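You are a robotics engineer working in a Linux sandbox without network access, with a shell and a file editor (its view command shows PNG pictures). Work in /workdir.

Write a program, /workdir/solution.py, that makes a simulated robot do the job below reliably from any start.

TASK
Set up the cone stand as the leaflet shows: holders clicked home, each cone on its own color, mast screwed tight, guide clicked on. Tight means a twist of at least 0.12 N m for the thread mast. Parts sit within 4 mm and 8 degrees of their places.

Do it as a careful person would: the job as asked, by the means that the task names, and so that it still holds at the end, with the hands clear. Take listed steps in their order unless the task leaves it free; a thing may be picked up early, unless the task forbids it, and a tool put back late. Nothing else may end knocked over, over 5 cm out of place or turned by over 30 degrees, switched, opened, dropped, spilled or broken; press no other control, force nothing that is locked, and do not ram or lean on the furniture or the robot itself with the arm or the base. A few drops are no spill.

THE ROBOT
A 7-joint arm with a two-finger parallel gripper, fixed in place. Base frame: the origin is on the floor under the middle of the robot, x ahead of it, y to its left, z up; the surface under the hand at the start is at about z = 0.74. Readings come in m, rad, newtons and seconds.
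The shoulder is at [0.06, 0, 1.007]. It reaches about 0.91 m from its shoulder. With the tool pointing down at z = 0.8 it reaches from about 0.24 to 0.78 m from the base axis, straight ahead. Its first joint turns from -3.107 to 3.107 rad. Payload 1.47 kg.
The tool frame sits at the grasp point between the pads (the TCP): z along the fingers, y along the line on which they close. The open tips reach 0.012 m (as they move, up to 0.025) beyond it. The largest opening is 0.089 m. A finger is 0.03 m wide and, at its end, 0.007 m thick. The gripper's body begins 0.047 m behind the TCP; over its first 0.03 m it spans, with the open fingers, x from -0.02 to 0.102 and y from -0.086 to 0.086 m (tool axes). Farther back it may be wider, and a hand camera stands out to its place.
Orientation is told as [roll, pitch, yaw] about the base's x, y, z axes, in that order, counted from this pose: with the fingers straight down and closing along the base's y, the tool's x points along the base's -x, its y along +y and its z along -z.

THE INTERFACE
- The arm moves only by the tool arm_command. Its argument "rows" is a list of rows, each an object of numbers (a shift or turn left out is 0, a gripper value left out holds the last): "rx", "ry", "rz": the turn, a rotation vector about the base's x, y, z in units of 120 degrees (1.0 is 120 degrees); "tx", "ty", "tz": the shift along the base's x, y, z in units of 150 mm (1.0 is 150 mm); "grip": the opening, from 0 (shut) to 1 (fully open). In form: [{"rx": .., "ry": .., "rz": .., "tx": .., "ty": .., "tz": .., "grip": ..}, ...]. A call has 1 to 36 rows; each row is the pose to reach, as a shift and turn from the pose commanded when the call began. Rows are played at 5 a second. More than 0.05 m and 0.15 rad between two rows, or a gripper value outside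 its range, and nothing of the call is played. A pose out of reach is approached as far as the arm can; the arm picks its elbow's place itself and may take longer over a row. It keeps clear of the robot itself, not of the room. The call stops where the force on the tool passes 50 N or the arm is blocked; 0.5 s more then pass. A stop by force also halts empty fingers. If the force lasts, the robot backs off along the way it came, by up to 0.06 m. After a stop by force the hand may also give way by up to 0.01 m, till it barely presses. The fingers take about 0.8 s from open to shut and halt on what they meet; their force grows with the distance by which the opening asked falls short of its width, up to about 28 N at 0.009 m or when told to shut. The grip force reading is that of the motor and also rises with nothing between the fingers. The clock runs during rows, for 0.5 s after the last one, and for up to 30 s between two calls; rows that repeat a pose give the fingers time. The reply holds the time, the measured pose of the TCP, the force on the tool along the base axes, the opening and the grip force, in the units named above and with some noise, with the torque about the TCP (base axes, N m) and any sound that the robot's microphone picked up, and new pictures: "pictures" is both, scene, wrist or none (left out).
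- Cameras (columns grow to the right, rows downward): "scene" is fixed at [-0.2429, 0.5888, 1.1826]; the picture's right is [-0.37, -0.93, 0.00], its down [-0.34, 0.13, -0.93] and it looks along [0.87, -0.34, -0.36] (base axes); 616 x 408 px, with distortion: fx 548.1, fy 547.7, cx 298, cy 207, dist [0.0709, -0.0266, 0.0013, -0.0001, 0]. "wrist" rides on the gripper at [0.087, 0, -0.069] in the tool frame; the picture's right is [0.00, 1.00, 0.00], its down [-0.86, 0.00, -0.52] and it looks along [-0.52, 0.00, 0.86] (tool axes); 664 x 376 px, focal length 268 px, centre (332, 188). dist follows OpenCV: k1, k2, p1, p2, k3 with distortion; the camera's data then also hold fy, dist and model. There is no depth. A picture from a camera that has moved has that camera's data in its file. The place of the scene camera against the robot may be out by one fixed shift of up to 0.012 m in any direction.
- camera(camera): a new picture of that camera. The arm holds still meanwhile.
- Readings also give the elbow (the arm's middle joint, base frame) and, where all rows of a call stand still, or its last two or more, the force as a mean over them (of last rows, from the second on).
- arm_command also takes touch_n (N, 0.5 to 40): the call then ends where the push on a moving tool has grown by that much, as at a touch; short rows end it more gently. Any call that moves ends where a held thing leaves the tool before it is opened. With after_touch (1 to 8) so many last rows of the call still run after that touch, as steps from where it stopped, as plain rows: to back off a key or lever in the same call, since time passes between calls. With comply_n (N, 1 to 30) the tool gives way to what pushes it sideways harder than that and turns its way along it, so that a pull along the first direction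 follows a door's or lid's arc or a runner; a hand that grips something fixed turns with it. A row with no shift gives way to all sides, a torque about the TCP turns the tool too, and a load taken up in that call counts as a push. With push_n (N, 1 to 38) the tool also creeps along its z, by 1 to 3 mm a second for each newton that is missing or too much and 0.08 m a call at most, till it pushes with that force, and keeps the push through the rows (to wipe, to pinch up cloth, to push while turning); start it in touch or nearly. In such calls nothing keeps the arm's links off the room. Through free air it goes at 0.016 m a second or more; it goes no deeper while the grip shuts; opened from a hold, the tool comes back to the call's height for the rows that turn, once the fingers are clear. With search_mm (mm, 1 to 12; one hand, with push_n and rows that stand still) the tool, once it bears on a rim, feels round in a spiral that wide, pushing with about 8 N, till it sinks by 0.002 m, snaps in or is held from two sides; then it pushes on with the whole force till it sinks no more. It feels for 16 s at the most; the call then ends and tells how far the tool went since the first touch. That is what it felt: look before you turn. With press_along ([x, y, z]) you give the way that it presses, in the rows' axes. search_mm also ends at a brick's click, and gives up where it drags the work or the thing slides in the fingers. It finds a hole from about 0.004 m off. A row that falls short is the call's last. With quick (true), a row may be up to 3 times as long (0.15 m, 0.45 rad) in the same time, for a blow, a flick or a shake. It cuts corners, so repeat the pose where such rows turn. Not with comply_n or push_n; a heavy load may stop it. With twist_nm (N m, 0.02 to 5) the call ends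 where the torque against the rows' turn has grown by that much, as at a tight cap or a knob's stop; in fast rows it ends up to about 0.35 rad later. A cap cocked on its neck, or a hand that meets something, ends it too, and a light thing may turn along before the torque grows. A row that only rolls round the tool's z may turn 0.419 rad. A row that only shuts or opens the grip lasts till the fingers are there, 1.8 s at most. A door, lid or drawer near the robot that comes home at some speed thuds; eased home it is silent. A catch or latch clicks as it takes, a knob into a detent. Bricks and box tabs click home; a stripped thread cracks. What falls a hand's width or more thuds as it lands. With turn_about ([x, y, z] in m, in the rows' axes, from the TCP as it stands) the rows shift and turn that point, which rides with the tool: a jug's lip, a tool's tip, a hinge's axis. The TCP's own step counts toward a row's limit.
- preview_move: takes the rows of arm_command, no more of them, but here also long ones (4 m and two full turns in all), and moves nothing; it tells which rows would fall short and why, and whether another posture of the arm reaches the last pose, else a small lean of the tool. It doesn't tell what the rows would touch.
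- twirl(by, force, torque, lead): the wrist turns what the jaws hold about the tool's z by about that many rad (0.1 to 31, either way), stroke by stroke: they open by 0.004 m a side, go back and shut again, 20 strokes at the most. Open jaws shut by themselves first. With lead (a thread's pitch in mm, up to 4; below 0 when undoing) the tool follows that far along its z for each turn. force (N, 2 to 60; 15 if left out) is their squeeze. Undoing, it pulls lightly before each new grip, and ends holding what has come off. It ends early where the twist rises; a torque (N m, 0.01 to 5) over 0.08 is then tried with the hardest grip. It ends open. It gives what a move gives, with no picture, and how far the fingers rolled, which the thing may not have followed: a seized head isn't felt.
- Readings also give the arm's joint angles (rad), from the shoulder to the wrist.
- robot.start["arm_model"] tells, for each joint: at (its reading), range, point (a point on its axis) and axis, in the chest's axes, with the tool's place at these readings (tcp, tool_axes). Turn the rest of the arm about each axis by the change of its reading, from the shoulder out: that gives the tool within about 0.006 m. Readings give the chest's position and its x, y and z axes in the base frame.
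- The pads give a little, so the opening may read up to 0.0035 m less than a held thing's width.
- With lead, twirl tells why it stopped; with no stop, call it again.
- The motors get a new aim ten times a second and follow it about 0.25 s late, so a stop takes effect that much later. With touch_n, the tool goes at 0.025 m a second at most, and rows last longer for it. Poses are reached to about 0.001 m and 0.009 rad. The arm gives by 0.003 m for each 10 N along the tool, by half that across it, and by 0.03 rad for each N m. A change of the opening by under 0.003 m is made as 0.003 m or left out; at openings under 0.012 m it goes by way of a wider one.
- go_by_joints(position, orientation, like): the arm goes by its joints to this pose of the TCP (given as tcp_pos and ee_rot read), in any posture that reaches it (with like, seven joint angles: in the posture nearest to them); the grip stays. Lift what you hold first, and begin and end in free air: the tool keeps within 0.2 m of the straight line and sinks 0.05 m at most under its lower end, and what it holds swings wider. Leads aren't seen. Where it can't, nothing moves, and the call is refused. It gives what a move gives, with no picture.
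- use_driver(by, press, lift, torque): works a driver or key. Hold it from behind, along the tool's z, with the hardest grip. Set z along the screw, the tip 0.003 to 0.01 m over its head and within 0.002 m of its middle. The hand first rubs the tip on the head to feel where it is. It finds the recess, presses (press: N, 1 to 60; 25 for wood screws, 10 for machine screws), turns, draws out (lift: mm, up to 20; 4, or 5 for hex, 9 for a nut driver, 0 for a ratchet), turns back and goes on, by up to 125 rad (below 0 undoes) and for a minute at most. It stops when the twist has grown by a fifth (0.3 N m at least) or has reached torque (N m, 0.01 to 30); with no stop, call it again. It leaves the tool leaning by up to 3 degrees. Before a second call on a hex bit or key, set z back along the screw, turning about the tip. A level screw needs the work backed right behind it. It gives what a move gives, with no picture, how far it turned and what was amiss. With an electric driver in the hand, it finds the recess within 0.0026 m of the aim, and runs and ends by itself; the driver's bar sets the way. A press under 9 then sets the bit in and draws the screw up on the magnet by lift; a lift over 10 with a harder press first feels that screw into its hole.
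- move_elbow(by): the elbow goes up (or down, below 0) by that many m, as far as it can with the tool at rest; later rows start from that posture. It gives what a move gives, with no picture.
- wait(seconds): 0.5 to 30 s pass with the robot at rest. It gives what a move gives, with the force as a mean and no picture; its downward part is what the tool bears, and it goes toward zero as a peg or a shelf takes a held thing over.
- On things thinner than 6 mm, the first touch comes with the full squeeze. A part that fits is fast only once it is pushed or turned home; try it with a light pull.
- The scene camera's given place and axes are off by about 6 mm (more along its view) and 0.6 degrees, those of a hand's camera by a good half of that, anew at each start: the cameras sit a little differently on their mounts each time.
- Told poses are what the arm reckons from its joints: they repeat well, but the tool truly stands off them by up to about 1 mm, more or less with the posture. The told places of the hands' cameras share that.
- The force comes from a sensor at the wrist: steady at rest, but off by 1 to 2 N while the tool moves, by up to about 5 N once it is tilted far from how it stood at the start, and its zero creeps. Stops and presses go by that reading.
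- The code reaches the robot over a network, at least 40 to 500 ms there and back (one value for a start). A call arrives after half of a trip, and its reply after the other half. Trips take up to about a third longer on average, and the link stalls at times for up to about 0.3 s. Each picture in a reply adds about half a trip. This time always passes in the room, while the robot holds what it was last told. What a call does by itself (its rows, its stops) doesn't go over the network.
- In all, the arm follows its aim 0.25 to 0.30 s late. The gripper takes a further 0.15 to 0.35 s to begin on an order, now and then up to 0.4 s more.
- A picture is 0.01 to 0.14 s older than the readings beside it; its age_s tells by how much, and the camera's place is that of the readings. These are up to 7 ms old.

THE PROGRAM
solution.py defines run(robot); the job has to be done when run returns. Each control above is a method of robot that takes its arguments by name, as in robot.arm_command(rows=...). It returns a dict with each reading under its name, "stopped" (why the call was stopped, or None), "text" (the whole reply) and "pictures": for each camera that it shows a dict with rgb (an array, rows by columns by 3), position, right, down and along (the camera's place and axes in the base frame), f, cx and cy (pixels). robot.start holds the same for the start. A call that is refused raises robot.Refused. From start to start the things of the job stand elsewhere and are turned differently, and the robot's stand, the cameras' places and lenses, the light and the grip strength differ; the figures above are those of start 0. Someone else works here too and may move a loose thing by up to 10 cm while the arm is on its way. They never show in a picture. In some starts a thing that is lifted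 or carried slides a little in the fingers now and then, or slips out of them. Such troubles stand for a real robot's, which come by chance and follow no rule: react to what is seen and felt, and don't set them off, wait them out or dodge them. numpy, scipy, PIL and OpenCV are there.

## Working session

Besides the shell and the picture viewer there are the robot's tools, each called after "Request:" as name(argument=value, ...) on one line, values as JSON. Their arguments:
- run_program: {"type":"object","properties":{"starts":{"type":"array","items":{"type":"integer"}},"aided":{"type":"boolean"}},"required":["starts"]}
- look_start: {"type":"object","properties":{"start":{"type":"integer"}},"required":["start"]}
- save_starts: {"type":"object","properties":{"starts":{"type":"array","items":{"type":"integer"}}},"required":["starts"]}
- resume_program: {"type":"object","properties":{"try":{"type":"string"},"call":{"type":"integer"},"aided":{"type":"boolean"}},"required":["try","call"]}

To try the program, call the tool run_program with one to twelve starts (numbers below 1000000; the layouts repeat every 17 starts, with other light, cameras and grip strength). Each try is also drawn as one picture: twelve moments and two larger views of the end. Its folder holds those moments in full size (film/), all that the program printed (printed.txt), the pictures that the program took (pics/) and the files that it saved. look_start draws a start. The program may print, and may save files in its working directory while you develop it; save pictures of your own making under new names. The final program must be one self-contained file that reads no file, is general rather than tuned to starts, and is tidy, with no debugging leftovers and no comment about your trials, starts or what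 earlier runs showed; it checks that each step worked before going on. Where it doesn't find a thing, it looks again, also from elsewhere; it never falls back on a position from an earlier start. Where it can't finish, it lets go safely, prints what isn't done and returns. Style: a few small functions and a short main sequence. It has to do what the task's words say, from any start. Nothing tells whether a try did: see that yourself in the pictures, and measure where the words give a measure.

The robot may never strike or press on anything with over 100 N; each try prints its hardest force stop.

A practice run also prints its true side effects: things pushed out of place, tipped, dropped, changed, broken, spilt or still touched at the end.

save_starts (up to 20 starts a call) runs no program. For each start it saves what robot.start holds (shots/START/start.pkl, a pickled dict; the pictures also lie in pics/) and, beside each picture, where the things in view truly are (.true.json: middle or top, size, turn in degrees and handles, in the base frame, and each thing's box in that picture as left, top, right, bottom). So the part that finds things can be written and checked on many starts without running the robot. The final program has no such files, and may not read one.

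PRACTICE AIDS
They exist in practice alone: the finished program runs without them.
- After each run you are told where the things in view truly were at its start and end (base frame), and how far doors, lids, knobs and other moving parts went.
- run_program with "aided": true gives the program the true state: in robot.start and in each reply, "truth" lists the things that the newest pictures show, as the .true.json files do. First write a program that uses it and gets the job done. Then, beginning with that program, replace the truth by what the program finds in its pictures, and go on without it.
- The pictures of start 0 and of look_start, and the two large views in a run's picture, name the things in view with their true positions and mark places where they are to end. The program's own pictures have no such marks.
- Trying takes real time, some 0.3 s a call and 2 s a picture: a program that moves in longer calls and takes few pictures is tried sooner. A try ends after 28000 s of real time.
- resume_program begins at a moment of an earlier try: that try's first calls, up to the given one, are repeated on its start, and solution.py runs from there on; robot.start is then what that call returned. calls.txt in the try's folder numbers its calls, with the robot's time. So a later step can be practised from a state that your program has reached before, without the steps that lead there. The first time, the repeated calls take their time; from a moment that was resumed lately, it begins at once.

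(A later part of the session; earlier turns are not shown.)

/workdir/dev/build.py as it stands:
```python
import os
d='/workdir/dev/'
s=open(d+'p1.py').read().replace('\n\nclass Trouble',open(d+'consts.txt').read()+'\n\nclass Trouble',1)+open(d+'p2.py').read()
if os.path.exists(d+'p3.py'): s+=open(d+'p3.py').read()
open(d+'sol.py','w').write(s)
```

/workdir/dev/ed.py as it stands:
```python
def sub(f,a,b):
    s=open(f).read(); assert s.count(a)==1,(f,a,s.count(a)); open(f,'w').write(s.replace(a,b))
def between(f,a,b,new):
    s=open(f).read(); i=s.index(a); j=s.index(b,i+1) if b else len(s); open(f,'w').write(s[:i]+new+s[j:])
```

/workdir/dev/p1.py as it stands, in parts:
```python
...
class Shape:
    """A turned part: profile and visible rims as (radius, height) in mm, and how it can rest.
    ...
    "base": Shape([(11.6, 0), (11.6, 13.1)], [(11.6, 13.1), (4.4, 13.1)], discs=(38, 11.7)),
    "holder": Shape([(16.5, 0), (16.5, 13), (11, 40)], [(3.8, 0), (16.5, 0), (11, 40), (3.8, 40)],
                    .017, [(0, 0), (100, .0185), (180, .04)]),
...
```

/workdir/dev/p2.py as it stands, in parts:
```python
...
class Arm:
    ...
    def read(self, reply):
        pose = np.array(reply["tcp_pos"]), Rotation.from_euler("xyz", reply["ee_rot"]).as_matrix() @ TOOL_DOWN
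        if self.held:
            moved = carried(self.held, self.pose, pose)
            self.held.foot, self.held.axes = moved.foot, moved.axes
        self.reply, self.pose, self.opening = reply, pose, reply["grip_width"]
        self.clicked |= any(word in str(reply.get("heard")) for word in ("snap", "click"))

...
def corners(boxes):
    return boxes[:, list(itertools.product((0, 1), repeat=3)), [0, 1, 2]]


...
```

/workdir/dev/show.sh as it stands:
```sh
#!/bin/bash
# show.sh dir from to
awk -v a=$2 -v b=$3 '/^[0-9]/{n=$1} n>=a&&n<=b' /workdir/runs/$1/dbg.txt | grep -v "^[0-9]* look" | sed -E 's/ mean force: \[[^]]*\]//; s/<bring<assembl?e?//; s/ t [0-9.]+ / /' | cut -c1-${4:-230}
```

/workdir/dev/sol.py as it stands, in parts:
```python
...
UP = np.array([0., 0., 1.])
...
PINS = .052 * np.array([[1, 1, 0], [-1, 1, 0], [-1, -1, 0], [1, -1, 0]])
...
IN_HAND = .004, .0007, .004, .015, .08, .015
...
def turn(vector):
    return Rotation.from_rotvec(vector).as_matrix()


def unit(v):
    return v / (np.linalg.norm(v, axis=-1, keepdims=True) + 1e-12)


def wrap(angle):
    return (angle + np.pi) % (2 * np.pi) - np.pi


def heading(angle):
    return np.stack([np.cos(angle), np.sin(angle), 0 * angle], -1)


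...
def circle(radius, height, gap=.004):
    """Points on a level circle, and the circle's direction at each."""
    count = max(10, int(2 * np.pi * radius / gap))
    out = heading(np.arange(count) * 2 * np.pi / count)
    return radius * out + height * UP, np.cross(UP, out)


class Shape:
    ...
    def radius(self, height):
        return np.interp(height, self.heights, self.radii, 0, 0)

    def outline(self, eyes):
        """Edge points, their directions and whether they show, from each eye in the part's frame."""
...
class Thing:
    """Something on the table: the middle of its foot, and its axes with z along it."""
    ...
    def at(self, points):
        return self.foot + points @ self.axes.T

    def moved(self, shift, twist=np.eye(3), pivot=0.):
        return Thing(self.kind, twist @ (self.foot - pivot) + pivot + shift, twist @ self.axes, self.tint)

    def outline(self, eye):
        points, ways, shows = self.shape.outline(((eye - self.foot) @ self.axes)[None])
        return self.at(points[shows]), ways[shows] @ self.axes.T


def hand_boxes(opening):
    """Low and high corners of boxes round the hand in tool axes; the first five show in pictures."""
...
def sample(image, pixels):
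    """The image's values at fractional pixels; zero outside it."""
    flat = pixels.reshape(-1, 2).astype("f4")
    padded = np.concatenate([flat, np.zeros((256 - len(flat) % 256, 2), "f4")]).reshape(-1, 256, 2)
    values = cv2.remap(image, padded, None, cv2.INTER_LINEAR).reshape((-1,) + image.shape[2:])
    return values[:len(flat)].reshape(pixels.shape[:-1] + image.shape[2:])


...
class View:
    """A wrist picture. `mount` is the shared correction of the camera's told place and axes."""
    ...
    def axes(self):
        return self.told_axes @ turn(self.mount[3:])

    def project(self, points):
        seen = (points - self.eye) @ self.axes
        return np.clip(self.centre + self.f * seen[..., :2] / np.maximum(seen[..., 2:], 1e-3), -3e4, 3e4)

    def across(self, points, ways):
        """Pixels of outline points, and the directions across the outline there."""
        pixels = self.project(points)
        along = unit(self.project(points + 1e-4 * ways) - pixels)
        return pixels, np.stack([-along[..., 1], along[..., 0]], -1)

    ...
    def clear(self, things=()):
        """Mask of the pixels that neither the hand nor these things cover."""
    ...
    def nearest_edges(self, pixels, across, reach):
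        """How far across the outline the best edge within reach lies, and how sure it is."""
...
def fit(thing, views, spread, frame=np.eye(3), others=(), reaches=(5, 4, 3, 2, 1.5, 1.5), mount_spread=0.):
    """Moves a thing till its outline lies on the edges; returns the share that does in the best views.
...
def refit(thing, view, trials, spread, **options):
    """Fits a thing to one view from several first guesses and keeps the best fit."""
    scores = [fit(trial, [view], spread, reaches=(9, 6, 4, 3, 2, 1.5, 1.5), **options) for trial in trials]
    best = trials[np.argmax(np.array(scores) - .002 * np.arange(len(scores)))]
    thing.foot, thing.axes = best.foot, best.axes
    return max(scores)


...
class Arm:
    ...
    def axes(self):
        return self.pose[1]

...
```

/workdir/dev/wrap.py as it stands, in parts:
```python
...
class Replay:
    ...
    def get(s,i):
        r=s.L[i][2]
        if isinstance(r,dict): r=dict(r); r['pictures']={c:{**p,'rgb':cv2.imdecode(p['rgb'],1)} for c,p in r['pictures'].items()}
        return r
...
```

Request:
run_program(starts=[1])

```text
start 1: the program ran to its end; ended at 719 s after 329 calls; force stops 1, the hardest at 50 N; side effects: none; picture: runs/019_start1/film.png
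truly, at the start (base frame, m): cone stand base middle [0.53, 0.233, 0.765], turned -45.0 degrees; yellow serger cone middle [0.368, 0.183, 0.787], turned -171.0 degrees; green serger cone middle [0.626, 0.041, 0.787], turned 143.0 degrees; red serger cone middle [0.419, 0.379, 0.787], turned -50.0 degrees; blue serger cone middle [0.349, 0.322, 0.787], turned -151.0 degrees; thread mast middle [0.77, 0.054, 0.835], turned -160.0 degrees; thread guide middle [0.751, 0.209, 0.754], turned -142.0 degrees; cone holder middle [0.653, 0.335, 0.755], turned 39.0 degrees; cone holder middle [0.57, 0.478, 0.755], turned 107.0 degrees; cone holder middle [0.41, 0.529, 0.755], turned -168.0 degrees; cone holder middle [0.44, 0.112, 0.755], turned -63.0 degrees; leaflet middle [0.772, 0.492, 0.873], turned -49.0 degrees
truly, at the end (base frame, m): cone stand base middle [0.531, 0.234, 0.765], turned -45.0 degrees; yellow serger cone middle [0.368, 0.183, 0.787], turned -171.0 degrees; green serger cone middle [0.626, 0.041, 0.787], turned 143.0 degrees; red serger cone middle [0.419, 0.379, 0.787], turned -50.0 degrees; blue serger cone middle [0.529, 0.16, 0.804], turned 178.0 degrees; thread mast middle [0.77, 0.054, 0.835], turned -160.0 degrees; thread guide middle [0.751, 0.209, 0.754], turned -142.0 degrees; cone holder middle [0.457, 0.234, 0.777], turned 143.0 degrees; cone holder middle [0.531, 0.307, 0.777], turned 144.0 degrees; cone holder middle [0.604, 0.234, 0.778], turned 162.0 degrees; mast block middle [0.77, 0.054, 0.76], turned -70.0 degrees; leaflet middle [0.772, 0.492, 0.873], turned -49.0 degrees
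[170] Looking again: the arm did not arrive (None).
[254] Looking again: the fingers did not close on the holder.
[329] Looking again: the blue cone does not show in its place.
```

```bash
cd /workdir; dev/show.sh 019_start1 150 172 200 | cut -c1-190; echo ...;  dev/show.sh 019_start1 205 256 200 | grep -v "^ *\(blue\|red\|green\|yellow\|mast\|guide\)"| cut -c1-190;  echo ...; dev/show.sh 019_start1 290 329 200 | grep -v "^ *\(blue\|red\|green\|yellow\|mast\|guide\)"| cut -c1-190
```

```text
150 feel<turn_over 27 {'touch_n': 3} [0.4878, 0.5257, 0.7684] F [-0.5, -0.5, 0.2] w 0.0319 28.0 q357 [-0.6 -1.7  2.6] stopped in row 23: TOUCH
151 grip<let_go<turn_over 2  [0.4878, 0.5257, 0.7684] F [-0.3, -0.3, -0.4] w 0.0456 0.0 q357 [-0.6 -1.7  2.6]
152 move<let_go<turn_over 7  [0.4544, 0.5166, 0.8286] F [-0.3, 0.0, -0.5] w 0.0456 0.1 q357 [-0.6 -1.7  2.5]
153 grip<reach_for<take 2  [0.4545, 0.5166, 0.8286] F [-0.3, 0.0, -0.6] w 0.0456 0.1 q357 [-0.6 -1.7  2.5]
155 travel<reach_for<take 22  [0.4959, 0.5279, 0.8423] F [0.3, -0.4, 0.2] w 0.0456 0.1 q357 [ 0.3 -0.2  0.2]
    fit spot_it holder [0.4847 0.5289 0.7381] d [-11.1   1.   -1. ] turn 0.1 tilt 0.1 q 0.70
157 move<reach_for<take 4  [0.4847, 0.529, 0.8257] F [0.6, 0.2, 0.0] w 0.0456 0.1 q357 [ 0.3 -0.3  0.2]
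158 feel<reach_for<take 16 {'touch_n': 5} [0.4845, 0.5286, 0.7668] F [0.5, -0.1, 0.2] w 0.0456 0.0 q357 [ 0.3 -0.3  0.2]
159 grip<take 2  [0.4844, 0.5286, 0.767] F [0.5, 0.0, 0.3] w 0.0319 27.8 q357 [ 0.3 -0.3  0.2]
160 move<lift<take 6  [0.4841, 0.5286, 0.8165] F [0.3, 0.1, -0.2] w 0.0319 27.9 q357 [ 0.3 -0.3  0.2]
162 travel 16  [0.5292, 0.3062, 0.8442] F [0.2, -0.3, -0.1] w 0.0319 28.4 q357 [ 0.2 -0.1  0.1]
    fit measure_held holder [0.5296 0.3065 0.8133] d [ 0.2 -0.  -2. ] turn 3.3 tilt 3.1 q 0.82
    fit line_up base [0.5298 0.2328 0.7561] d [0.4 0.2 0. ] turn 0.0 tilt 0.0 q 0.98
164 move<line_up<insert 4  [0.5309, 0.3066, 0.8263] F [0.2, 0.1, 0.1] w 0.0319 27.9 q357 [ 0.2 -0.1  0.1]
    fit measure_held holder [0.5297 0.306  0.7953] d [-0.2  0.1 -0.1] turn 0.5 tilt 0.5 q 0.83
    fit line_up base [0.53   0.2325 0.7561] d [ 0.2 -0.3  0. ] turn 0.0 tilt 0.0 q 0.97
166 feel<insert 31 {'touch_n': 12} [0.5312, 0.3069, 0.8109] F [0.4, 0.2, 0.6] w 0.0304 28.2 q357 [ 0.2 -0.1  0.1] stopped in row 14: TOUCH
167 feel<press 35 {'touch_n': 26} [0.5312, 0.3069, 0.8109] F [-0.1, -0.3, 0.7] w 0.0304 27.5 q357 [ 0.2 -0.1  0.1] stopped in row 12: TOUCH
168 feel<press 35 {'touch_n': 39} [0.5321, 0.3076, 0.7819] F [-10.1, -7.3, 23.7] w 0.0309 27.5 q357 [ 0.2 -0.2  0.2]
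169 grip<let_go 2  [0.5326, 0.3075, 0.7814] F [0.7, 0.0, 0.1] w 0.0447 0.0 q357 [ 0.2 -0.2  0.2]
170 move<let_go 7  [0.5319, 0.3076, 0.8388] F [0.7, -0.2, 0.0] w 0.0447 0.0 q357 [ 0.2 -0.1  0.1]
  PRINT Looking again: the arm did not arrive (None).
171 grip<let_go<free_hand 2  [0.5321, 0.3073, 0.8389] F [0.2, 0.2, -0.1] w 0.0588 0.1 q357 [ 0.2 -0.1  0.1]
172 move<let_go<free_hand 7  [0.5335, 0.3081, 0.909] F [0.5, 0.0, 0.2] w 0.0588 0.1 q357 [ 0.2 -0.1  0.1]
...
205 travel<survey 13  [0.4663, 0.5692, 1.0601] F [0.8, 0.1, -0.2] w 0.0 22.7 q357 [ 0.7 -0.4  0.2]
208 travel<survey 14  [0.2805, 0.4932, 1.06] F [0.6, -0.1, 0.2] w 0.0 22.9 q357 [ 0.8  0.2 -0.1]
211 travel<survey 13  [0.2228, 0.3213, 1.0598] F [1.0, -0.3, -0.2] w 0.0 23.0 q357 [ 0.5  0.5 -0.4]
    fit survey base [0.5296 0.2327 0.7561] d [-0.4 -2.3  0. ] turn 0.0 tilt 0.0 q 0.90
    fit sits holder [0.5297 0.3059 0.7588] d [ 0.  -0.3  2.6] turn 1.3 tilt 1.3 q 0.90
    fit sits holder [0.6032 0.2326 0.7567] d [ 0.  -0.   0.6] turn 0.1 tilt 0.1 q 0.89
    fit sits holder [0.5297 0.1591 0.7565] d [ 0.1 -0.   0.4] turn 0.0 tilt 0.0 q 0.89
  SURVEY None cpu 2 mount [-0.0024 -0.0003 -0.0033 -0.006   0.0091  0.0013] [('holder', 'blue'), ('holder', 'green'), ('holder', 'red')] leaflet [0.7549 0.4776 0.8741] spots 221
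      holder [0.65  0.332 0.754] 99
213 grip<click_home<assemble 2  [0.2228, 0.3213, 1.0597] F [1.0, -0.2, -0.1] w 0.0 22.9 q357 [ 0.5  0.5 -0.4]
215 travel<click_home<assemble 26  [0.5299, 0.3053, 0.8509] F [0.5, 0.0, -0.2] w 0.0 22.5 q357 [ 0.5 -0.3  0.2]
216 feel<press<click_home<assemble 35 {'touch_n': 26} [0.5302, 0.3055, 0.821] F [-0.8, -0.3, 2.5] w 0.0 22.7 q357 [ 0.5 -0.3  0.3] heard: snap stopped in row 32: TOUCH
217 move<lift<click_home<assemble 7  [0.5302, 0.306, 0.8803] F [0.5, -0.1, -0.2] w 0.0 22.5 q357 [ 0.5 -0.3  0.2]
    fit sits holder [0.53   0.3059 0.7564] d [ 0.4 -0.4  0.3] turn 0.3 tilt 0.3 q 0.84
219 grip<reach_for<take<turn_over 2  [0.5302, 0.306, 0.8802] F [0.5, 0.0, -0.1] w 0.0464 0.1 q357 [ 0.5 -0.3  0.2]
221 travel<reach_for<take<turn_over 12  [0.6487, 0.3318, 0.8414] F [0.5, 0.1, 0.6] w 0.0464 0.2 q357 [ 0.4 -0.4  0. ]
    fit spot_it holder [0.637  0.3218 0.7566] d [ 0.3  0.1 -0.2] turn 0.3 tilt 99.5 q 0.70
223 move<reach_for<take<turn_over 4  [0.6488, 0.3312, 0.826] F [0.3, 0.1, 0.4] w 0.0464 0.0 q357 [ 0.4 -0.4  0. ]
224 feel<reach_for<take<turn_over 17 {'touch_n': 5} [0.6494, 0.3314, 0.7654] F [0.6, -0.2, 0.3] w 0.0464 0.0 q357 [ 0.4 -0.4  0. ]
225 grip<take<turn_over 2  [0.6493, 0.3315, 0.7658] F [0.4, -0.3, 0.0] w 0.0328 27.8 q357 [ 0.4 -0.4  0. ]
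226 move<lift<take<turn_over 6  [0.6501, 0.3321, 0.816] F [0.7, 0.0, 0.0] w 0.0328 28.2 q357 [ 0.4 -0.4  0. ]
228 travel<turn_over 17  [0.4149, 0.4629, 0.7962] F [0.3, 0.1, -0.1] w 0.0328 27.9 q357 [ 0.6 -0.4  0.2]
229 feel<turn_over 27 {'touch_n': 3} [0.4157, 0.4624, 0.7657] F [-0.1, -0.3, 0.2] w 0.0328 27.5 q357 [ 0.5 -0.5  0.2] stopped in row 24: TOUCH
230 grip<let_go<turn_over 2  [0.4157, 0.4624, 0.7657] F [0.1, -0.1, -0.2] w 0.0464 0.1 q357 [ 0.5 -0.5  0.2]
231 move<let_go<turn_over 7  [0.4152, 0.4625, 0.8361] F [0.5, -0.2, -0.4] w 0.0464 0.0 q357 [ 0.6 -0.4  0.1]
232 grip<reach_for<take<turn_over 2  [0.4152, 0.4625, 0.8359] F [0.5, -0.2, -0.4] w 0.0464 0.1 q357 [ 0.6 -0.4  0.1]
234 travel<reach_for<take<turn_over 10  [0.4184, 0.4664, 0.8442] F [0.1, 0.5, 0.2] w 0.0464 0.1 q357 [ 0.5 -0.4  0.1]
    fit spot_it holder [0.4026 0.454  0.7573] d [-5.2  5.1 -0.3] turn 3.2 tilt 100.0 q 0.61
236 move<reach_for<take<turn_over 4  [0.4133, 0.4703, 0.829] F [0.1, 0.3, 0.5] w 0.0464 0.1 q357 [ 0.5 -0.4  0.1]
237 feel<reach_for<take<turn_over 16 {'touch_n': 5} [0.4131, 0.4704, 0.7693] F [0.3, 0.2, 0.4] w 0.0464 0.0 q357 [ 0.5 -0.4  0.1]
238 grip<take<turn_over 2  [0.4131, 0.4705, 0.7694] F [0.3, 0.2, 0.3] w 0.0304 28.2 q357 [ 0.5 -0.4  0.1]
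239 move<lift<take<turn_over 6  [0.4133, 0.4704, 0.819] F [0.0, 0.2, 0.3] w 0.0304 28.1 q357 [ 0.5 -0.4  0.1]
241 travel<turn_over 23  [0.3788, 0.5068, 0.7961] F [0.3, -0.5, -0.2] w 0.0304 28.3 q357 [ 0.2 -2.7  2.8]
242 feel<turn_over 27 {'touch_n': 3} [0.3787, 0.5079, 0.7665] F [0.6, -0.4, 0.3] w 0.0304 27.7 q357 [ 0.1 -2.7  2.8] stopped in row 23: TOUCH
243 grip<let_go<turn_over 2  [0.3788, 0.5067, 0.7666] F [0.4, -0.2, 0.0] w 0.0443 0.0 q357 [ 0.1 -2.7  2.8]
244 move<let_go<turn_over 7  [0.354, 0.4819, 0.8274] F [0.7, -0.2, -0.5] w 0.0443 0.1 q357 [ 0.2 -2.6  2.8]
246 rise_clear<reach_for<take 17  [0.3543, 0.4823, 1.0796] F [0.2, -0.6, -0.4] w 0.0443 0.1 q357 [ 0.1 -1.5  1.6]
247 jump<rise_clear<reach_for<take 0  [0.3101, 0.4101, 1.0604] F [0.4, -0.1, 0.1] w 0.0443 0.0 q357 [ 0.5  0.4 -0.3]
248 grip<reach_for<take 2  [0.3101, 0.41, 1.06] F [0.6, -0.1, 0.1] w 0.0443 0.1 q357 [ 0.5  0.4 -0.3]
250 travel<reach_for<take 20  [0.3837, 0.5131, 0.842] F [0.6, 0.0, -0.2] w 0.0443 0.0 q357 [ 0.6 -0.5  0.2]
    fit spot_it holder [0.3858 0.5143 0.7387] d [ 1.9  1.  -0.5] turn 0.3 tilt 0.3 q 0.78
252 move<reach_for<take 4  [0.3851, 0.5139, 0.8263] F [0.6, 0.1, 0.3] w 0.0443 0.2 q357 [ 0.6 -0.5  0.3]
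253 feel<reach_for<take 16 {'touch_n': 5} [0.3868, 0.514, 0.7667] F [0.3, -0.1, 0.4] w 0.0443 0.1 q357 [ 0.6 -0.5  0.3]
254 grip<take 2  [0.3868, 0.5141, 0.767] F [0.4, -0.3, 0.5] w 0.0 22.6 q357 [ 0.6 -0.5  0.3]
  PRINT Looking again: the fingers did not close on the holder.
256 rise_clear<survey 19  [0.3868, 0.5143, 1.0799] F [0.5, -0.2, 0.0] w 0.0 22.7 q357 [ 0.7 -0.4  0.1]
...
290 travel<survey 13  [0.307, 0.2618, 1.0598] F [0.5, 0.1, 0.2] w 0.0 22.7 q357 [ 0.3  0.3 -0.3]
    fit survey base [0.5296 0.2327 0.7561] d [-0.4 -2.3  0. ] turn 0.0 tilt 0.0 q 0.90
    fit sits holder [0.5296 0.3062 0.7562] d [-0.  -0.   0.1] turn 0.3 tilt 0.3 q 0.91
    fit sits holder [0.6032 0.2326 0.7565] d [ 0.  -0.   0.4] turn 0.1 tilt 0.1 q 0.89
    fit sits holder [0.5297 0.159  0.7564] d [ 0.2 -0.1  0.3] turn 0.1 tilt 0.1 q 0.90
  SURVEY None cpu 10 mount [-0.0024 -0.0003 -0.0033 -0.006   0.0091  0.0013] [('holder', 'blue'), ('holder', 'green'), ('holder', 'red')] leaflet [0.7549 0.4776 0.8741] spots 237
      holder [0.359 0.46  0.756] 0
292 grip<reach_for<take 2  [0.3071, 0.2618, 1.0598] F [0.5, 0.1, 0.4] w 0.0456 0.1 q357 [ 0.3  0.3 -0.3]
294 travel<reach_for<take 25  [0.3585, 0.46, 0.8421] F [0.1, 0.2, 0.7] w 0.0456 0.1 q357 [ 0.6 -0.3 -0.3]
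    fit spot_it holder [0.3597 0.4597 0.739 ] d [ 0.6 -0.4 -0.1] turn 0.3 tilt 0.1 q 0.77
296 move<reach_for<take 4  [0.3599, 0.4603, 0.827] F [0.3, -0.1, 0.0] w 0.0456 0.0 q357 [ 0.6 -0.4 -0.3]
297 feel<reach_for<take 17 {'touch_n': 5} [0.3597, 0.4589, 0.7671] F [0.5, 0.1, 0.2] w 0.0456 0.2 q357 [ 0.5 -0.4 -0.3]
298 grip<take 2  [0.3596, 0.459, 0.7673] F [0.5, 0.1, 0.2] w 0.0313 27.4 q357 [ 0.5 -0.4 -0.3]
299 move<lift<take 6  [0.3601, 0.4592, 0.8174] F [0.2, 0.0, -0.2] w 0.0313 27.9 q357 [ 0.6 -0.4 -0.3]
301 travel 21  [0.4553, 0.2327, 0.8431] F [0.5, -0.6, 0.0] w 0.0313 27.9 q357 [ 0.4 -0.1  0.1]
    fit measure_held holder [0.4554 0.2325 0.8126] d [-0.6 -0.5 -2.4] turn 3.1 tilt 2.9 q 0.74
    fit line_up base [0.53   0.2327 0.7561] d [0.4 0.  0. ] turn 0.0 tilt 0.0 q 0.95
303 move<line_up<insert 4  [0.4577, 0.233, 0.8257] F [0.3, -0.1, 0.2] w 0.0313 27.9 q357 [ 0.4 -0.1  0.1]
    fit measure_held holder [0.4562 0.2323 0.7948] d [-0.1 -0.3 -0.3] turn 0.6 tilt 0.9 q 0.87
    fit line_up base [0.53   0.2326 0.7561] d [-0.  -0.1  0. ] turn 0.0 tilt 0.0 q 0.93
305 feel<insert 31 {'touch_n': 12} [0.4574, 0.2329, 0.8158] F [0.1, -0.1, 0.1] w 0.0309 27.9 q357 [ 0.4 -0.1  0.1] stopped in row 11: TOUCH
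306 feel<press 35 {'touch_n': 26} [0.4575, 0.2328, 0.7974] F [-3.9, -1.2, 5.1] w 0.0304 27.9 q357 [ 0.4 -0.1  0.1] stopped in row 23: TOUCH
307 feel<press 25 {'touch_n': 39} [0.458, 0.2335, 0.7821] F [-1.6, -1.3, 1.4] w 0.0304 28.3 q357 [ 0.3 -0.2  0.1] heard: snap stops so far: 1, the hardest at 50 N stopped in row 24: the forc
308 grip<let_go 2  [0.4587, 0.2338, 0.7817] F [0.3, -0.2, 0.2] w 0.0447 0.1 q357 [ 0.3 -0.2  0.1] stops so far: 1, the hardest at 50 N
309 move<let_go 7  [0.4603, 0.2343, 0.852] F [0.9, -0.3, 0.0] w 0.0447 0.0 q357 [ 0.4 -0.1  0.1] stops so far: 1, the hardest at 50 N
    fit sits holder [0.4566 0.2327 0.7558] d [ 0.2 -0.  -0.3] turn 1.1 tilt 1.1 q 0.83
311 grip<reach_for<take 2  [0.4602, 0.2343, 0.8519] F [0.8, -0.3, 0.0] w 0.0628 0.0 q357 [ 0.4 -0.1  0.1] stops so far: 1, the hardest at 50 N
313 travel<reach_for<take 13  [0.3479, 0.3208, 0.8844] F [0.4, 0.1, 0.1] w 0.0628 0.2 q357 [0.5 0.  0.1] stops so far: 1, the hardest at 50 N
    fit spot_it blue cone [0.3476 0.3204 0.7388] d [-0.2 -0.7 -0.5] turn 0.7 tilt 0.6 q 0.81
315 move<reach_for<take 4  [0.3478, 0.3206, 0.8692] F [0.5, 0.0, 0.1] w 0.0628 0.0 q357 [ 0.5 -0.   0.1] stops so far: 1, the hardest at 50 N
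316 feel<reach_for<take 17 {'touch_n': 5} [0.3486, 0.3206, 0.8082] F [0.5, -0.5, 0.3] w 0.0628 0.0 q357 [ 0.5 -0.1  0.2] stops so far: 1, the hardest at 50 N
317 grip<take 2  [0.3484, 0.3214, 0.8087] F [1.0, -0.5, 2.5] w 0.0456 28.4 q357 [ 0.5 -0.1  0.2] stops so far: 1, the hardest at 50 N
318 move<lift<take 6  [0.348, 0.3209, 0.8582] F [0.7, 0.0, -0.5] w 0.0456 28.2 q357 [ 0.5 -0.   0.1] stops so far: 1, the hardest at 50 N
320 travel 17  [0.5306, 0.1594, 0.8909] F [0.5, 0.2, -0.3] w 0.0456 27.7 q357 [ 0.3 -0.1  0.1] stops so far: 1, the hardest at 50 N
    fit measure_held blue cone [0.5302 0.1592 0.8224] d [ 0.2 -0.2  1.3] turn 1.0 tilt 1.1 q 0.69
    fit line_up base [0.5301 0.2329 0.7561] d [0.1 0.3 0. ] turn 0.0 tilt 0.0 q 0.99
322 move<line_up<insert 4  [0.5302, 0.1591, 0.8699] F [0.6, -0.1, -0.6] w 0.0456 27.6 q357 [ 0.3 -0.1  0.1] stops so far: 1, the hardest at 50 N
    fit measure_held blue cone [0.53   0.1588 0.8019] d [ 0.1 -0.2  0.4] turn 0.6 tilt 1.7 q 0.62
    fit line_up base [0.5298 0.2325 0.7561] d [-0.3 -0.3  0. ] turn 0.0 tilt 0.0 q 0.98
324 move<line_up<insert 3  [0.5284, 0.1589, 0.8686] F [0.1, 0.1, -0.8] w 0.0456 27.7 q357 [ 0.3 -0.1  0.1] stops so far: 1, the hardest at 50 N
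    fit measure_held blue cone [0.5301 0.1588 0.8012] d [-0.   0.1  0.8] turn 0.6 tilt 0.6 q 0.67
    fit line_up base [0.53   0.2325 0.7561] d [ 0.3 -0.   0. ] turn 0.0 tilt 0.0 q 0.98
326 feel<insert 35 {'touch_n': 5} [0.5292, 0.1591, 0.8256] F [0.5, 0.0, 0.2] w 0.0456 27.5 q357 [ 0.2 -0.1  0.1] stops so far: 1, the hardest at 50 N stopped in row 33: TOUCH
327 grip<let_go 2  [0.5281, 0.1591, 0.8258] F [0.7, -0.1, 0.5] w 0.0596 0.0 q357 [ 0.2 -0.1  0.1] stops so far: 1, the hardest at 50 N
328 move<let_go 7  [0.5272, 0.159, 0.896] F [0.2, 0.1, 0.1] w 0.0596 0.0 q357 [ 0.3 -0.1  0.1] stops so far: 1, the hardest at 50 N
    fit sits blue cone [0.5301 0.1594 0.7548] d [ 0.1  0.4 -1.3] turn 1.2 tilt 1.2 q 0.85
  PRINT Looking again: the blue cone does not show in its place.
cpu 48.397014598
```

```bash
cd /workdir/dev; cat > ov.py <<'E'
import wrap,numpy as np,cv2,sol,re
from scipy.spatial.transform import Rotation
def pose(x): return np.array(x['tcp_pos']),Rotation.from_euler("xyz", x["ee_rot"]).as_matrix() @ sol.TOOL_DOWN
def mount_of(d):
    return np.array([float(v) for v in re.search(r'mount \[([^]]*)\]',open(d+'/dbg.txt').read()).group(1).split()])
def view(r,i,mount):
    x=r.get(i); p,a=pose(x)
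    return sol.View(x['pictures']['wrist'],mount,p+sol.corners(sol.hand_boxes(x['grip_width'])[:5])@a.T)
def draw(v,things,k=5,pad=25,mask=True):
    px=np.concatenate([v.project(t.outline(v.eye)[0]) for t in things]); lo=np.maximum(px.min(0)-pad,0).astype(int); hi=np.minimum(px.max(0)+pad,[663,375]).astype(int)
    im=cv2.resize(np.ascontiguousarray(v.raw[lo[1]:hi[1],lo[0]:hi[0],::-1]),None,fx=k,fy=k,interpolation=cv2.INTER_CUBIC); m=v.clear()
    for t,c in zip(things,[(0,0,255),(0,255,0),(255,0,0),(255,0,255)]):
        for q in v.project(t.outline(v.eye)[0]):
            if not mask or sol.sample(m,q[None])[0]>.99: cv2.circle(im,tuple(np.round((q-lo+.5)*k-.5).astype(int)),2,c,-1)
    return im
def side(ims):
    h=max(i.shape[0] for i in ims); return np.hstack([np.pad(i,((0,h-i.shape[0]),(0,4),(0,0))) for i in ims])
E
python3 - <<'E'
from ov import *
d='../runs/019_start1'; r=wrap.Replay(d); m=mount_of(d); ims=[]
for i,foot in ((163,[.5294,.3065,.8153]),(302,[.456,.233,.815])):
    v=view(r,i,m); p,a=pose(r.get(i))
    A=sol.Thing('holder',np.array(foot)); B=A.moved(0.); 
    print(sol.refit(B,v,[B.moved(0.)],sol.IN_HAND,frame=a),B.foot,B.axis)
    print(sol.refit(A,v,[A.moved(0.)],(.004,.0007,.004,0,0,0),frame=a),A.foot,A.axis)
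    ims.append(draw(v,[A,B],k=5,pad=30))
cv2.imwrite('/tmp/o.png',side(ims))
E
```

```text
0.8190161074918062 [0.5295 0.3064 0.8133] [-0.0472 -0.0272  0.9985]
0.5950574954948349 [0.5296 0.3066 0.8143] [0. 0. 1.]
0.8205075411358651 [0.4553 0.2326 0.8125] [-0.0489 -0.0191  0.9986]
0.562569379540453 [0.4551 0.2328 0.8133] [0. 0. 1.]
```

View /tmp/o.png

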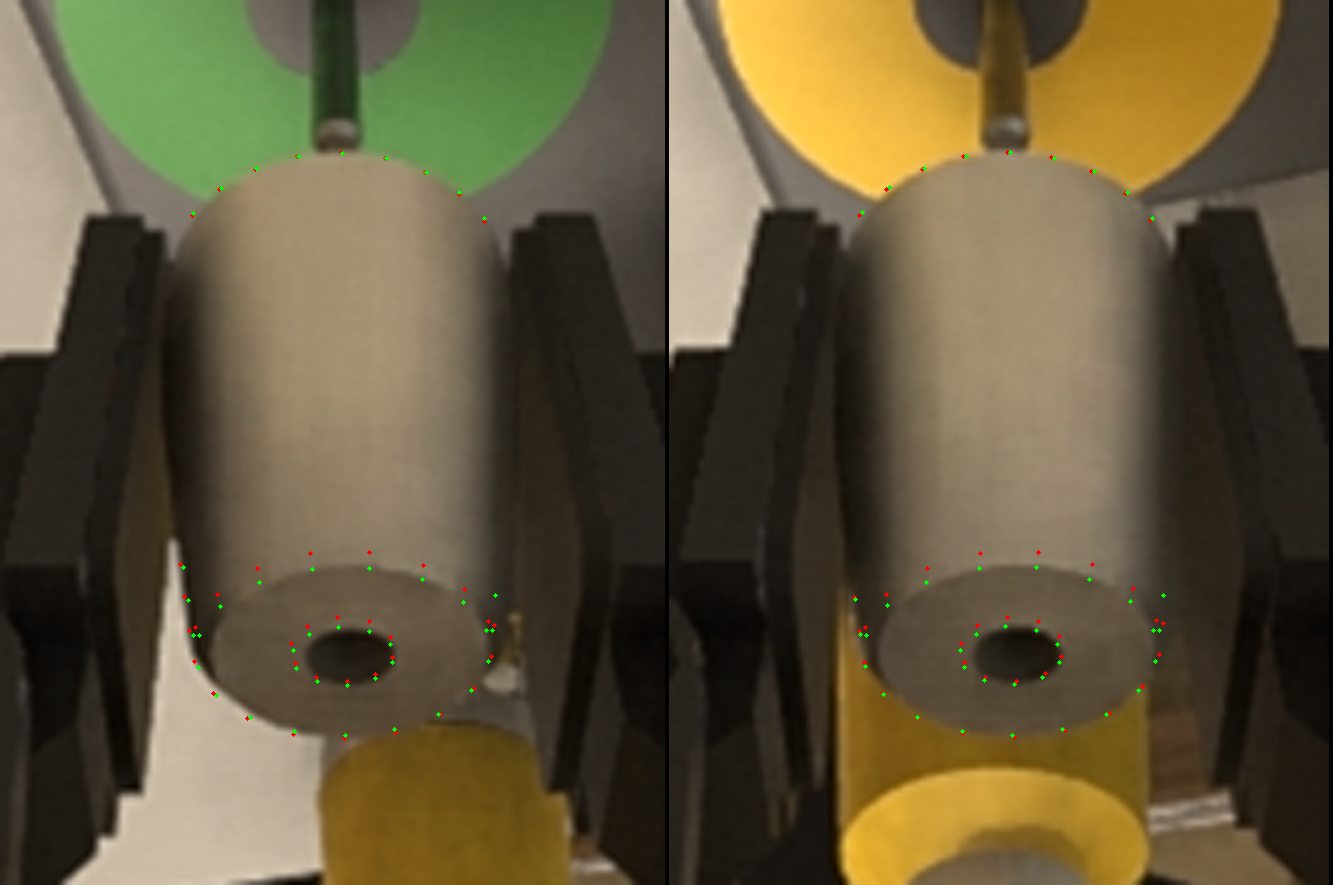

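```bash
cd /workdir/dev; cat > shp.py <<'E'
from ov import *
from sol import *
def rim(data,r,h,fixh=None,verbose=True):
    """data: (view, thing, others)"""
    for reach in (4,3,2,1.5,1.5):
        A=[];b=[];W=[]
        for v,t,others in data:
            a=np.arange(72)*np.pi/36; out=heading(a); P=r*out+h*UP; eye=(v.eye-t.foot)@t.axes
            rays=P+np.array([.003,.006,.01,.02,.04,.07])[:,None,None]*unit(eye-P)
            ok=(np.hypot(rays[...,0],rays[...,1])>t.shape.radius(rays[...,2])-8e-4).all(0)
            px,ac=v.across(t.at(P),np.cross(UP,out)@t.axes.T); ok&=sample(v.clear(others),px)>.99
            if ok.sum()<5: continue
            off,sure=v.nearest_edges(px[ok],ac[ok],reach)
            J=np.stack([((v.project(t.at(P+1e-4*d))-px)*ac).sum(1)[ok]/1e-4 for d in (out,UP)],1)
            A.append(J);b.append(off);W.append(sure/(1+(off/(.4*reach))**2))
        A,b,W=map(np.concatenate,(A,b,W)); N=A.T@(A*W[:,None])+np.diag([1e3,1e14 if fixh else 1e3]); d=np.linalg.solve(N,A.T@(W*b)); r+=d[0];h+=d[1]
    print('rim r %.2f h %.2f  sd %s n %d w %.2f rms %.2f'%(r*1e3,h*1e3,(np.sqrt(np.diag(np.linalg.inv(N)))*1e3*.5).round(2),len(b),W.mean(),np.sqrt((W*b*b).sum()/W.sum())))
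def profile(data,step=2):
    t0=data[0][1]; R,L,S=t0.shape.sides; n=len(L); acc=[[] for _ in L]
    for v,t,others in data:
        pts,ways,shows=t.shape.outline(((v.eye-t.foot)@t.axes)[None]); pts,ways,shows=pts[0,:2*n],ways[0,:2*n],shows[0,:2*n]
        px,ac=v.across(t.at(pts),ways@t.axes.T); ok=shows&(sample(v.clear(others),px)>.99)
        off,sure=v.nearest_edges(px,ac,3); J=((v.project(t.at(pts+1e-4*unit(pts*(1,1,0))))-px)*ac).sum(1)/1e-4
        for k in np.flatnonzero(ok&(sure>.7)): acc[k%n].append(off[k]/J[k])
    print(' '.join('%d:%.1f(%d)'%(L[k]*1e3,(R[k]+np.median(acc[k]))*1e3,len(acc[k])) for k in range(0,n,step) if acc[k]))
def looks(r,a=0,b=1e9): return [i for i,(n,k,x) in enumerate(r.L) if a<=i<=b and k.get('pictures')]
E
python3 - <<'E'
from shp import *
d='../runs/019_start1'; r=wrap.Replay(d); m=mount_of(d)
base=Thing('base',np.array([.5298,.2327,.7561]),turn(np.radians(-45)*UP))
V=[view(r,i,m) for i in looks(r,215,330)]
fit(base,V,[.003,.003,0,0,0,.03]); print(base.foot)
data=[]
for v in V:
    b=base.moved(0.)
    if np.linalg.norm(v.eye-base.foot)>.34: continue
    q=fit(b,[v],[.001,.001,0,0,0,.01])
    if q<.7: continue
    hs=[Thing('holder',b.at(p)) for p in PINS]
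    for h in hs:
        if fit(h.moved(0.),[v],np.zeros(6),reaches=[2])>.6: data.append((v,h,[o for o in hs if np.linalg.norm(o.key-v.eye)<np.linalg.norm(h.key-v.eye)]))
print(len(data))
rim(data,.0105,.04); rim(data,.0033,.04); rim(data,.0165,0.); rim(data,.0165,0.,True); profile(data,1)
E
```

```text
Traceback (most recent call last):
  File "<stdin>", line 2, in <module>
AttributeError: 'function' object has no attribute 'Replay'
```

```bash
cd /workdir/dev; echo "from wrap import Replay" >> shp.py; python3 - <<'E'
from shp import *
d='../runs/019_start1'; r=Replay(d); m=mount_of(d)
base=Thing('base',np.array([.5298,.2327,.7561]),turn(np.radians(-45)*UP))
V=[view(r,i,m) for i in looks(r,215,330)]
fit(base,V,[.003,.003,0,0,0,.03]); print(base.foot)
data=[]
for v in V:
    b=base.moved(0.)
    if np.linalg.norm(v.eye-base.foot)>.34: continue
    q=fit(b,[v],[.001,.001,0,0,0,.01])
    if q<.7: continue
    hs=[Thing('holder',b.at(p)) for p in PINS]
    for h in hs:
        if fit(h.moved(0.),[v],np.zeros(6),reaches=[2])>.6: data.append((v,h,[o for o in hs if np.linalg.norm(o.key-v.eye)<np.linalg.norm(h.key-v.eye)]))
print(len(data))
rim(data,.0105,.04); rim(data,.0033,.04); rim(data,.0165,0.); rim(data,.0165,0.,True); profile(data,1)
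E
```

```text
[0.5299 0.2327 0.7561]
15
rim r 10.04 h 39.94  sd [0.01 0.02] n 789 w 0.56 rms 0.48
rim r 2.96 h 39.77  sd [0.01 0.02] n 720 w 0.80 rms 0.30
rim r 16.72 h 0.38  sd [0.02 0.06] n 526 w 0.77 rms 0.30
rim r 16.61 h 0.00  sd [0.02 0.  ] n 518 w 0.77 rms 0.30
2:16.6(25) 5:16.7(25) 8:16.7(25) 11:16.6(25) 14:16.3(25) 17:15.8(24) 20:15.3(25) 23:14.8(25) 26:14.2(24) 28:13.7(23) 32:13.2(23) 35:12.6(22) 38:11.9(22)
```

```bash
cd /workdir/dev; python3 - <<'E'
from ed import *
sub('p1.py','Shape([(16.5, 0), (16.5, 13), (11, 40)], [(3.8, 0), (16.5, 0), (11, 40), (3.8, 40)],','Shape([(16.6, 0), (16.6, 12), (11.9, 38), (10, 40)], [(3.5, 0), (16.6, 0), (10, 40), (3, 40)],')
E
python3 build.py; python3 - <<'E'
from shp import *
d='../runs/019_start1'; r=Replay(d); m=mount_of(d)
for i,foot in ((163,[.5294,.3065,.8153]),(302,[.456,.233,.815])):
    v=view(r,i,m); p,a=pose(r.get(i)); B=Thing('holder',np.array(foot))
    print(refit(B,v,[B.moved(0.)],IN_HAND,frame=a),B.foot,B.axis)
V=[view(r,i,m) for i in looks(r,0,315)]
T=[Thing('cone',np.array([x,y,.7391])) for x,y in ((.368,.183),(.626,.041),(.419,.379),(.349,.322))]+[Thing('mast',np.array([.77,.053,.745])),Thing('guide',np.array([.751,.209,.7391]))]
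def gather(t,maxd=.4,minq=.6,sp=[.003,.003,0,0,0,0]):
    near=[v for v in V if np.linalg.norm(v.eye-t.key)<maxd]
    fit(t,near,sp,others=T); out=[]
    for v in near:
        o=[o for o in T if o is not t and np.linalg.norm(o.key-v.eye)<np.linalg.norm(t.key-v.eye)]
        if fit(t.moved(0.),[v],np.zeros(6),others=o,reaches=[2])>minq: out.append((v,t,o))
    print(t.kind,t.foot,len(out)); return out
data=sum([gather(t,.33) for t in T[:4]],[])
for a in [(25.5, 0), (27, 8), (21, 78), (12, 78), (12, 94), (6.5, 94)]: rim(data,a[0]/1e3,a[1]/1e3)
profile(data,1)
data=gather(T[4],.45,.45)
for a in [(11, 121), (11, 149), (5, 165), (3, 179)]: rim(data,a[0]/1e3,a[1]/1e3)
profile(data,2)
data=gather(T[5],.45,.45)
for a in [(8.7, 27.5), (45, 2), (48, 2)]: rim(data,a[0]/1e3,a[1]/1e3)
profile(data,1)
v=view(r,323,m); p,a=pose(r.get(323)); B=Thing('cone',np.array([.53,.1588,.8015])); print(refit(B,v,[B.moved(0.)],IN_HAND,frame=a),B.foot,B.axis)
cv2.imwrite('/tmp/o.png',draw(v,[B],k=3,pad=30))
E
```

```text
0.9649948643686748 [0.5302 0.3066 0.8154] [ 0.0074 -0.0018  1.    ]
0.9146307369009342 [0.4559 0.2328 0.8145] [0.0055 0.0025 1.    ]
cone [0.3677 0.1824 0.7391] 5
cone [0.6257 0.0406 0.7391] 6
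cone [0.419  0.3786 0.7391] 14
cone [0.3483 0.3209 0.7391] 8
rim r 26.14 h -0.40  sd [0.03 0.05] n 1025 w 0.44 rms 0.54
rim r 27.23 h 10.03  sd [0.02 0.03] n 1183 w 0.78 rms 0.32
rim r 20.96 h 75.65  sd [0.01 0.02] n 787 w 0.74 rms 0.34
rim r 12.32 h 79.21  sd [0.03 0.06] n 671 w 0.16 rms 0.85
rim r 12.13 h 93.81  sd [0.01 0.01] n 951 w 0.72 rms 0.36
rim r 6.61 h 93.82  sd [0.01 0.01] n 994 w 0.73 rms 0.35
2:25.2(54) 5:25.7(54) 8:27.1(57) 11:27.0(56) 14:26.7(55) 17:26.4(55) 20:26.1(54) 23:25.8(54) 26:25.5(53) 28:25.3(53) 32:25.0(53) 35:24.7(52) 38:24.4(52) 41:24.1(51) 44:23.8(50) 47:23.5(47) 50:23.3(46) 53:23.0(46) 56:22.7(46) 59:22.4(45) 62:22.1(43) 65:21.8(39) 68:21.5(37) 71:21.2(35) 74:21.0(34) 77:20.7(33) 80:12.8(26) 83:12.6(28) 86:12.2(29) 89:12.1(28) 92:12.2(27)
mast [0.7691 0.0526 0.745 ] 14
rim r 10.83 h 120.84  sd [0.03 0.07] n 596 w 0.84 rms 0.26
rim r 10.95 h 148.21  sd [0.02 0.04] n 848 w 0.66 rms 0.38
rim r 4.87 h 164.05  sd [0.02 0.05] n 728 w 0.55 rms 0.44
rim r 2.66 h 177.70  sd [0.03 0.06] n 720 w 0.46 rms 0.57
2:3.5(8) 8:3.0(6) 14:6.9(10) 20:6.8(12) 26:6.4(19) 32:5.5(24) 38:5.6(25) 44:5.0(23) 50:4.7(25) 56:4.6(26) 62:4.6(26) 68:4.6(26) 74:4.6(26) 80:4.6(24) 86:4.5(24) 92:4.5(21) 98:4.7(18) 104:4.5(12) 110:4.5(4) 122:10.9(28) 128:10.9(28) 134:10.9(27) 140:10.9(26) 146:10.9(25) 152:4.9(11) 158:4.7(21) 164:4.2(22) 170:2.8(15) 176:3.1(17)
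guide [0.7503 0.2086 0.7391] 16
rim r 8.33 h 26.33  sd [0.03 0.06] n 768 w 0.62 rms 0.44
rim r 44.44 h 2.02  sd [0.03 0.06] n 876 w 0.47 rms 0.59
rim r 47.38 h 2.42  sd [0.03 0.06] n 878 w 0.53 rms 0.54
2:8.3(21) 5:8.3(21) 8:8.5(21) 11:8.5(21) 14:8.6(21) 17:8.7(21) 20:8.7(21) 23:8.6(21) 26:8.6(21)
0.6431346522553921 [0.5299 0.1588 0.8014] [0.0188 0.0023 0.9998]
```

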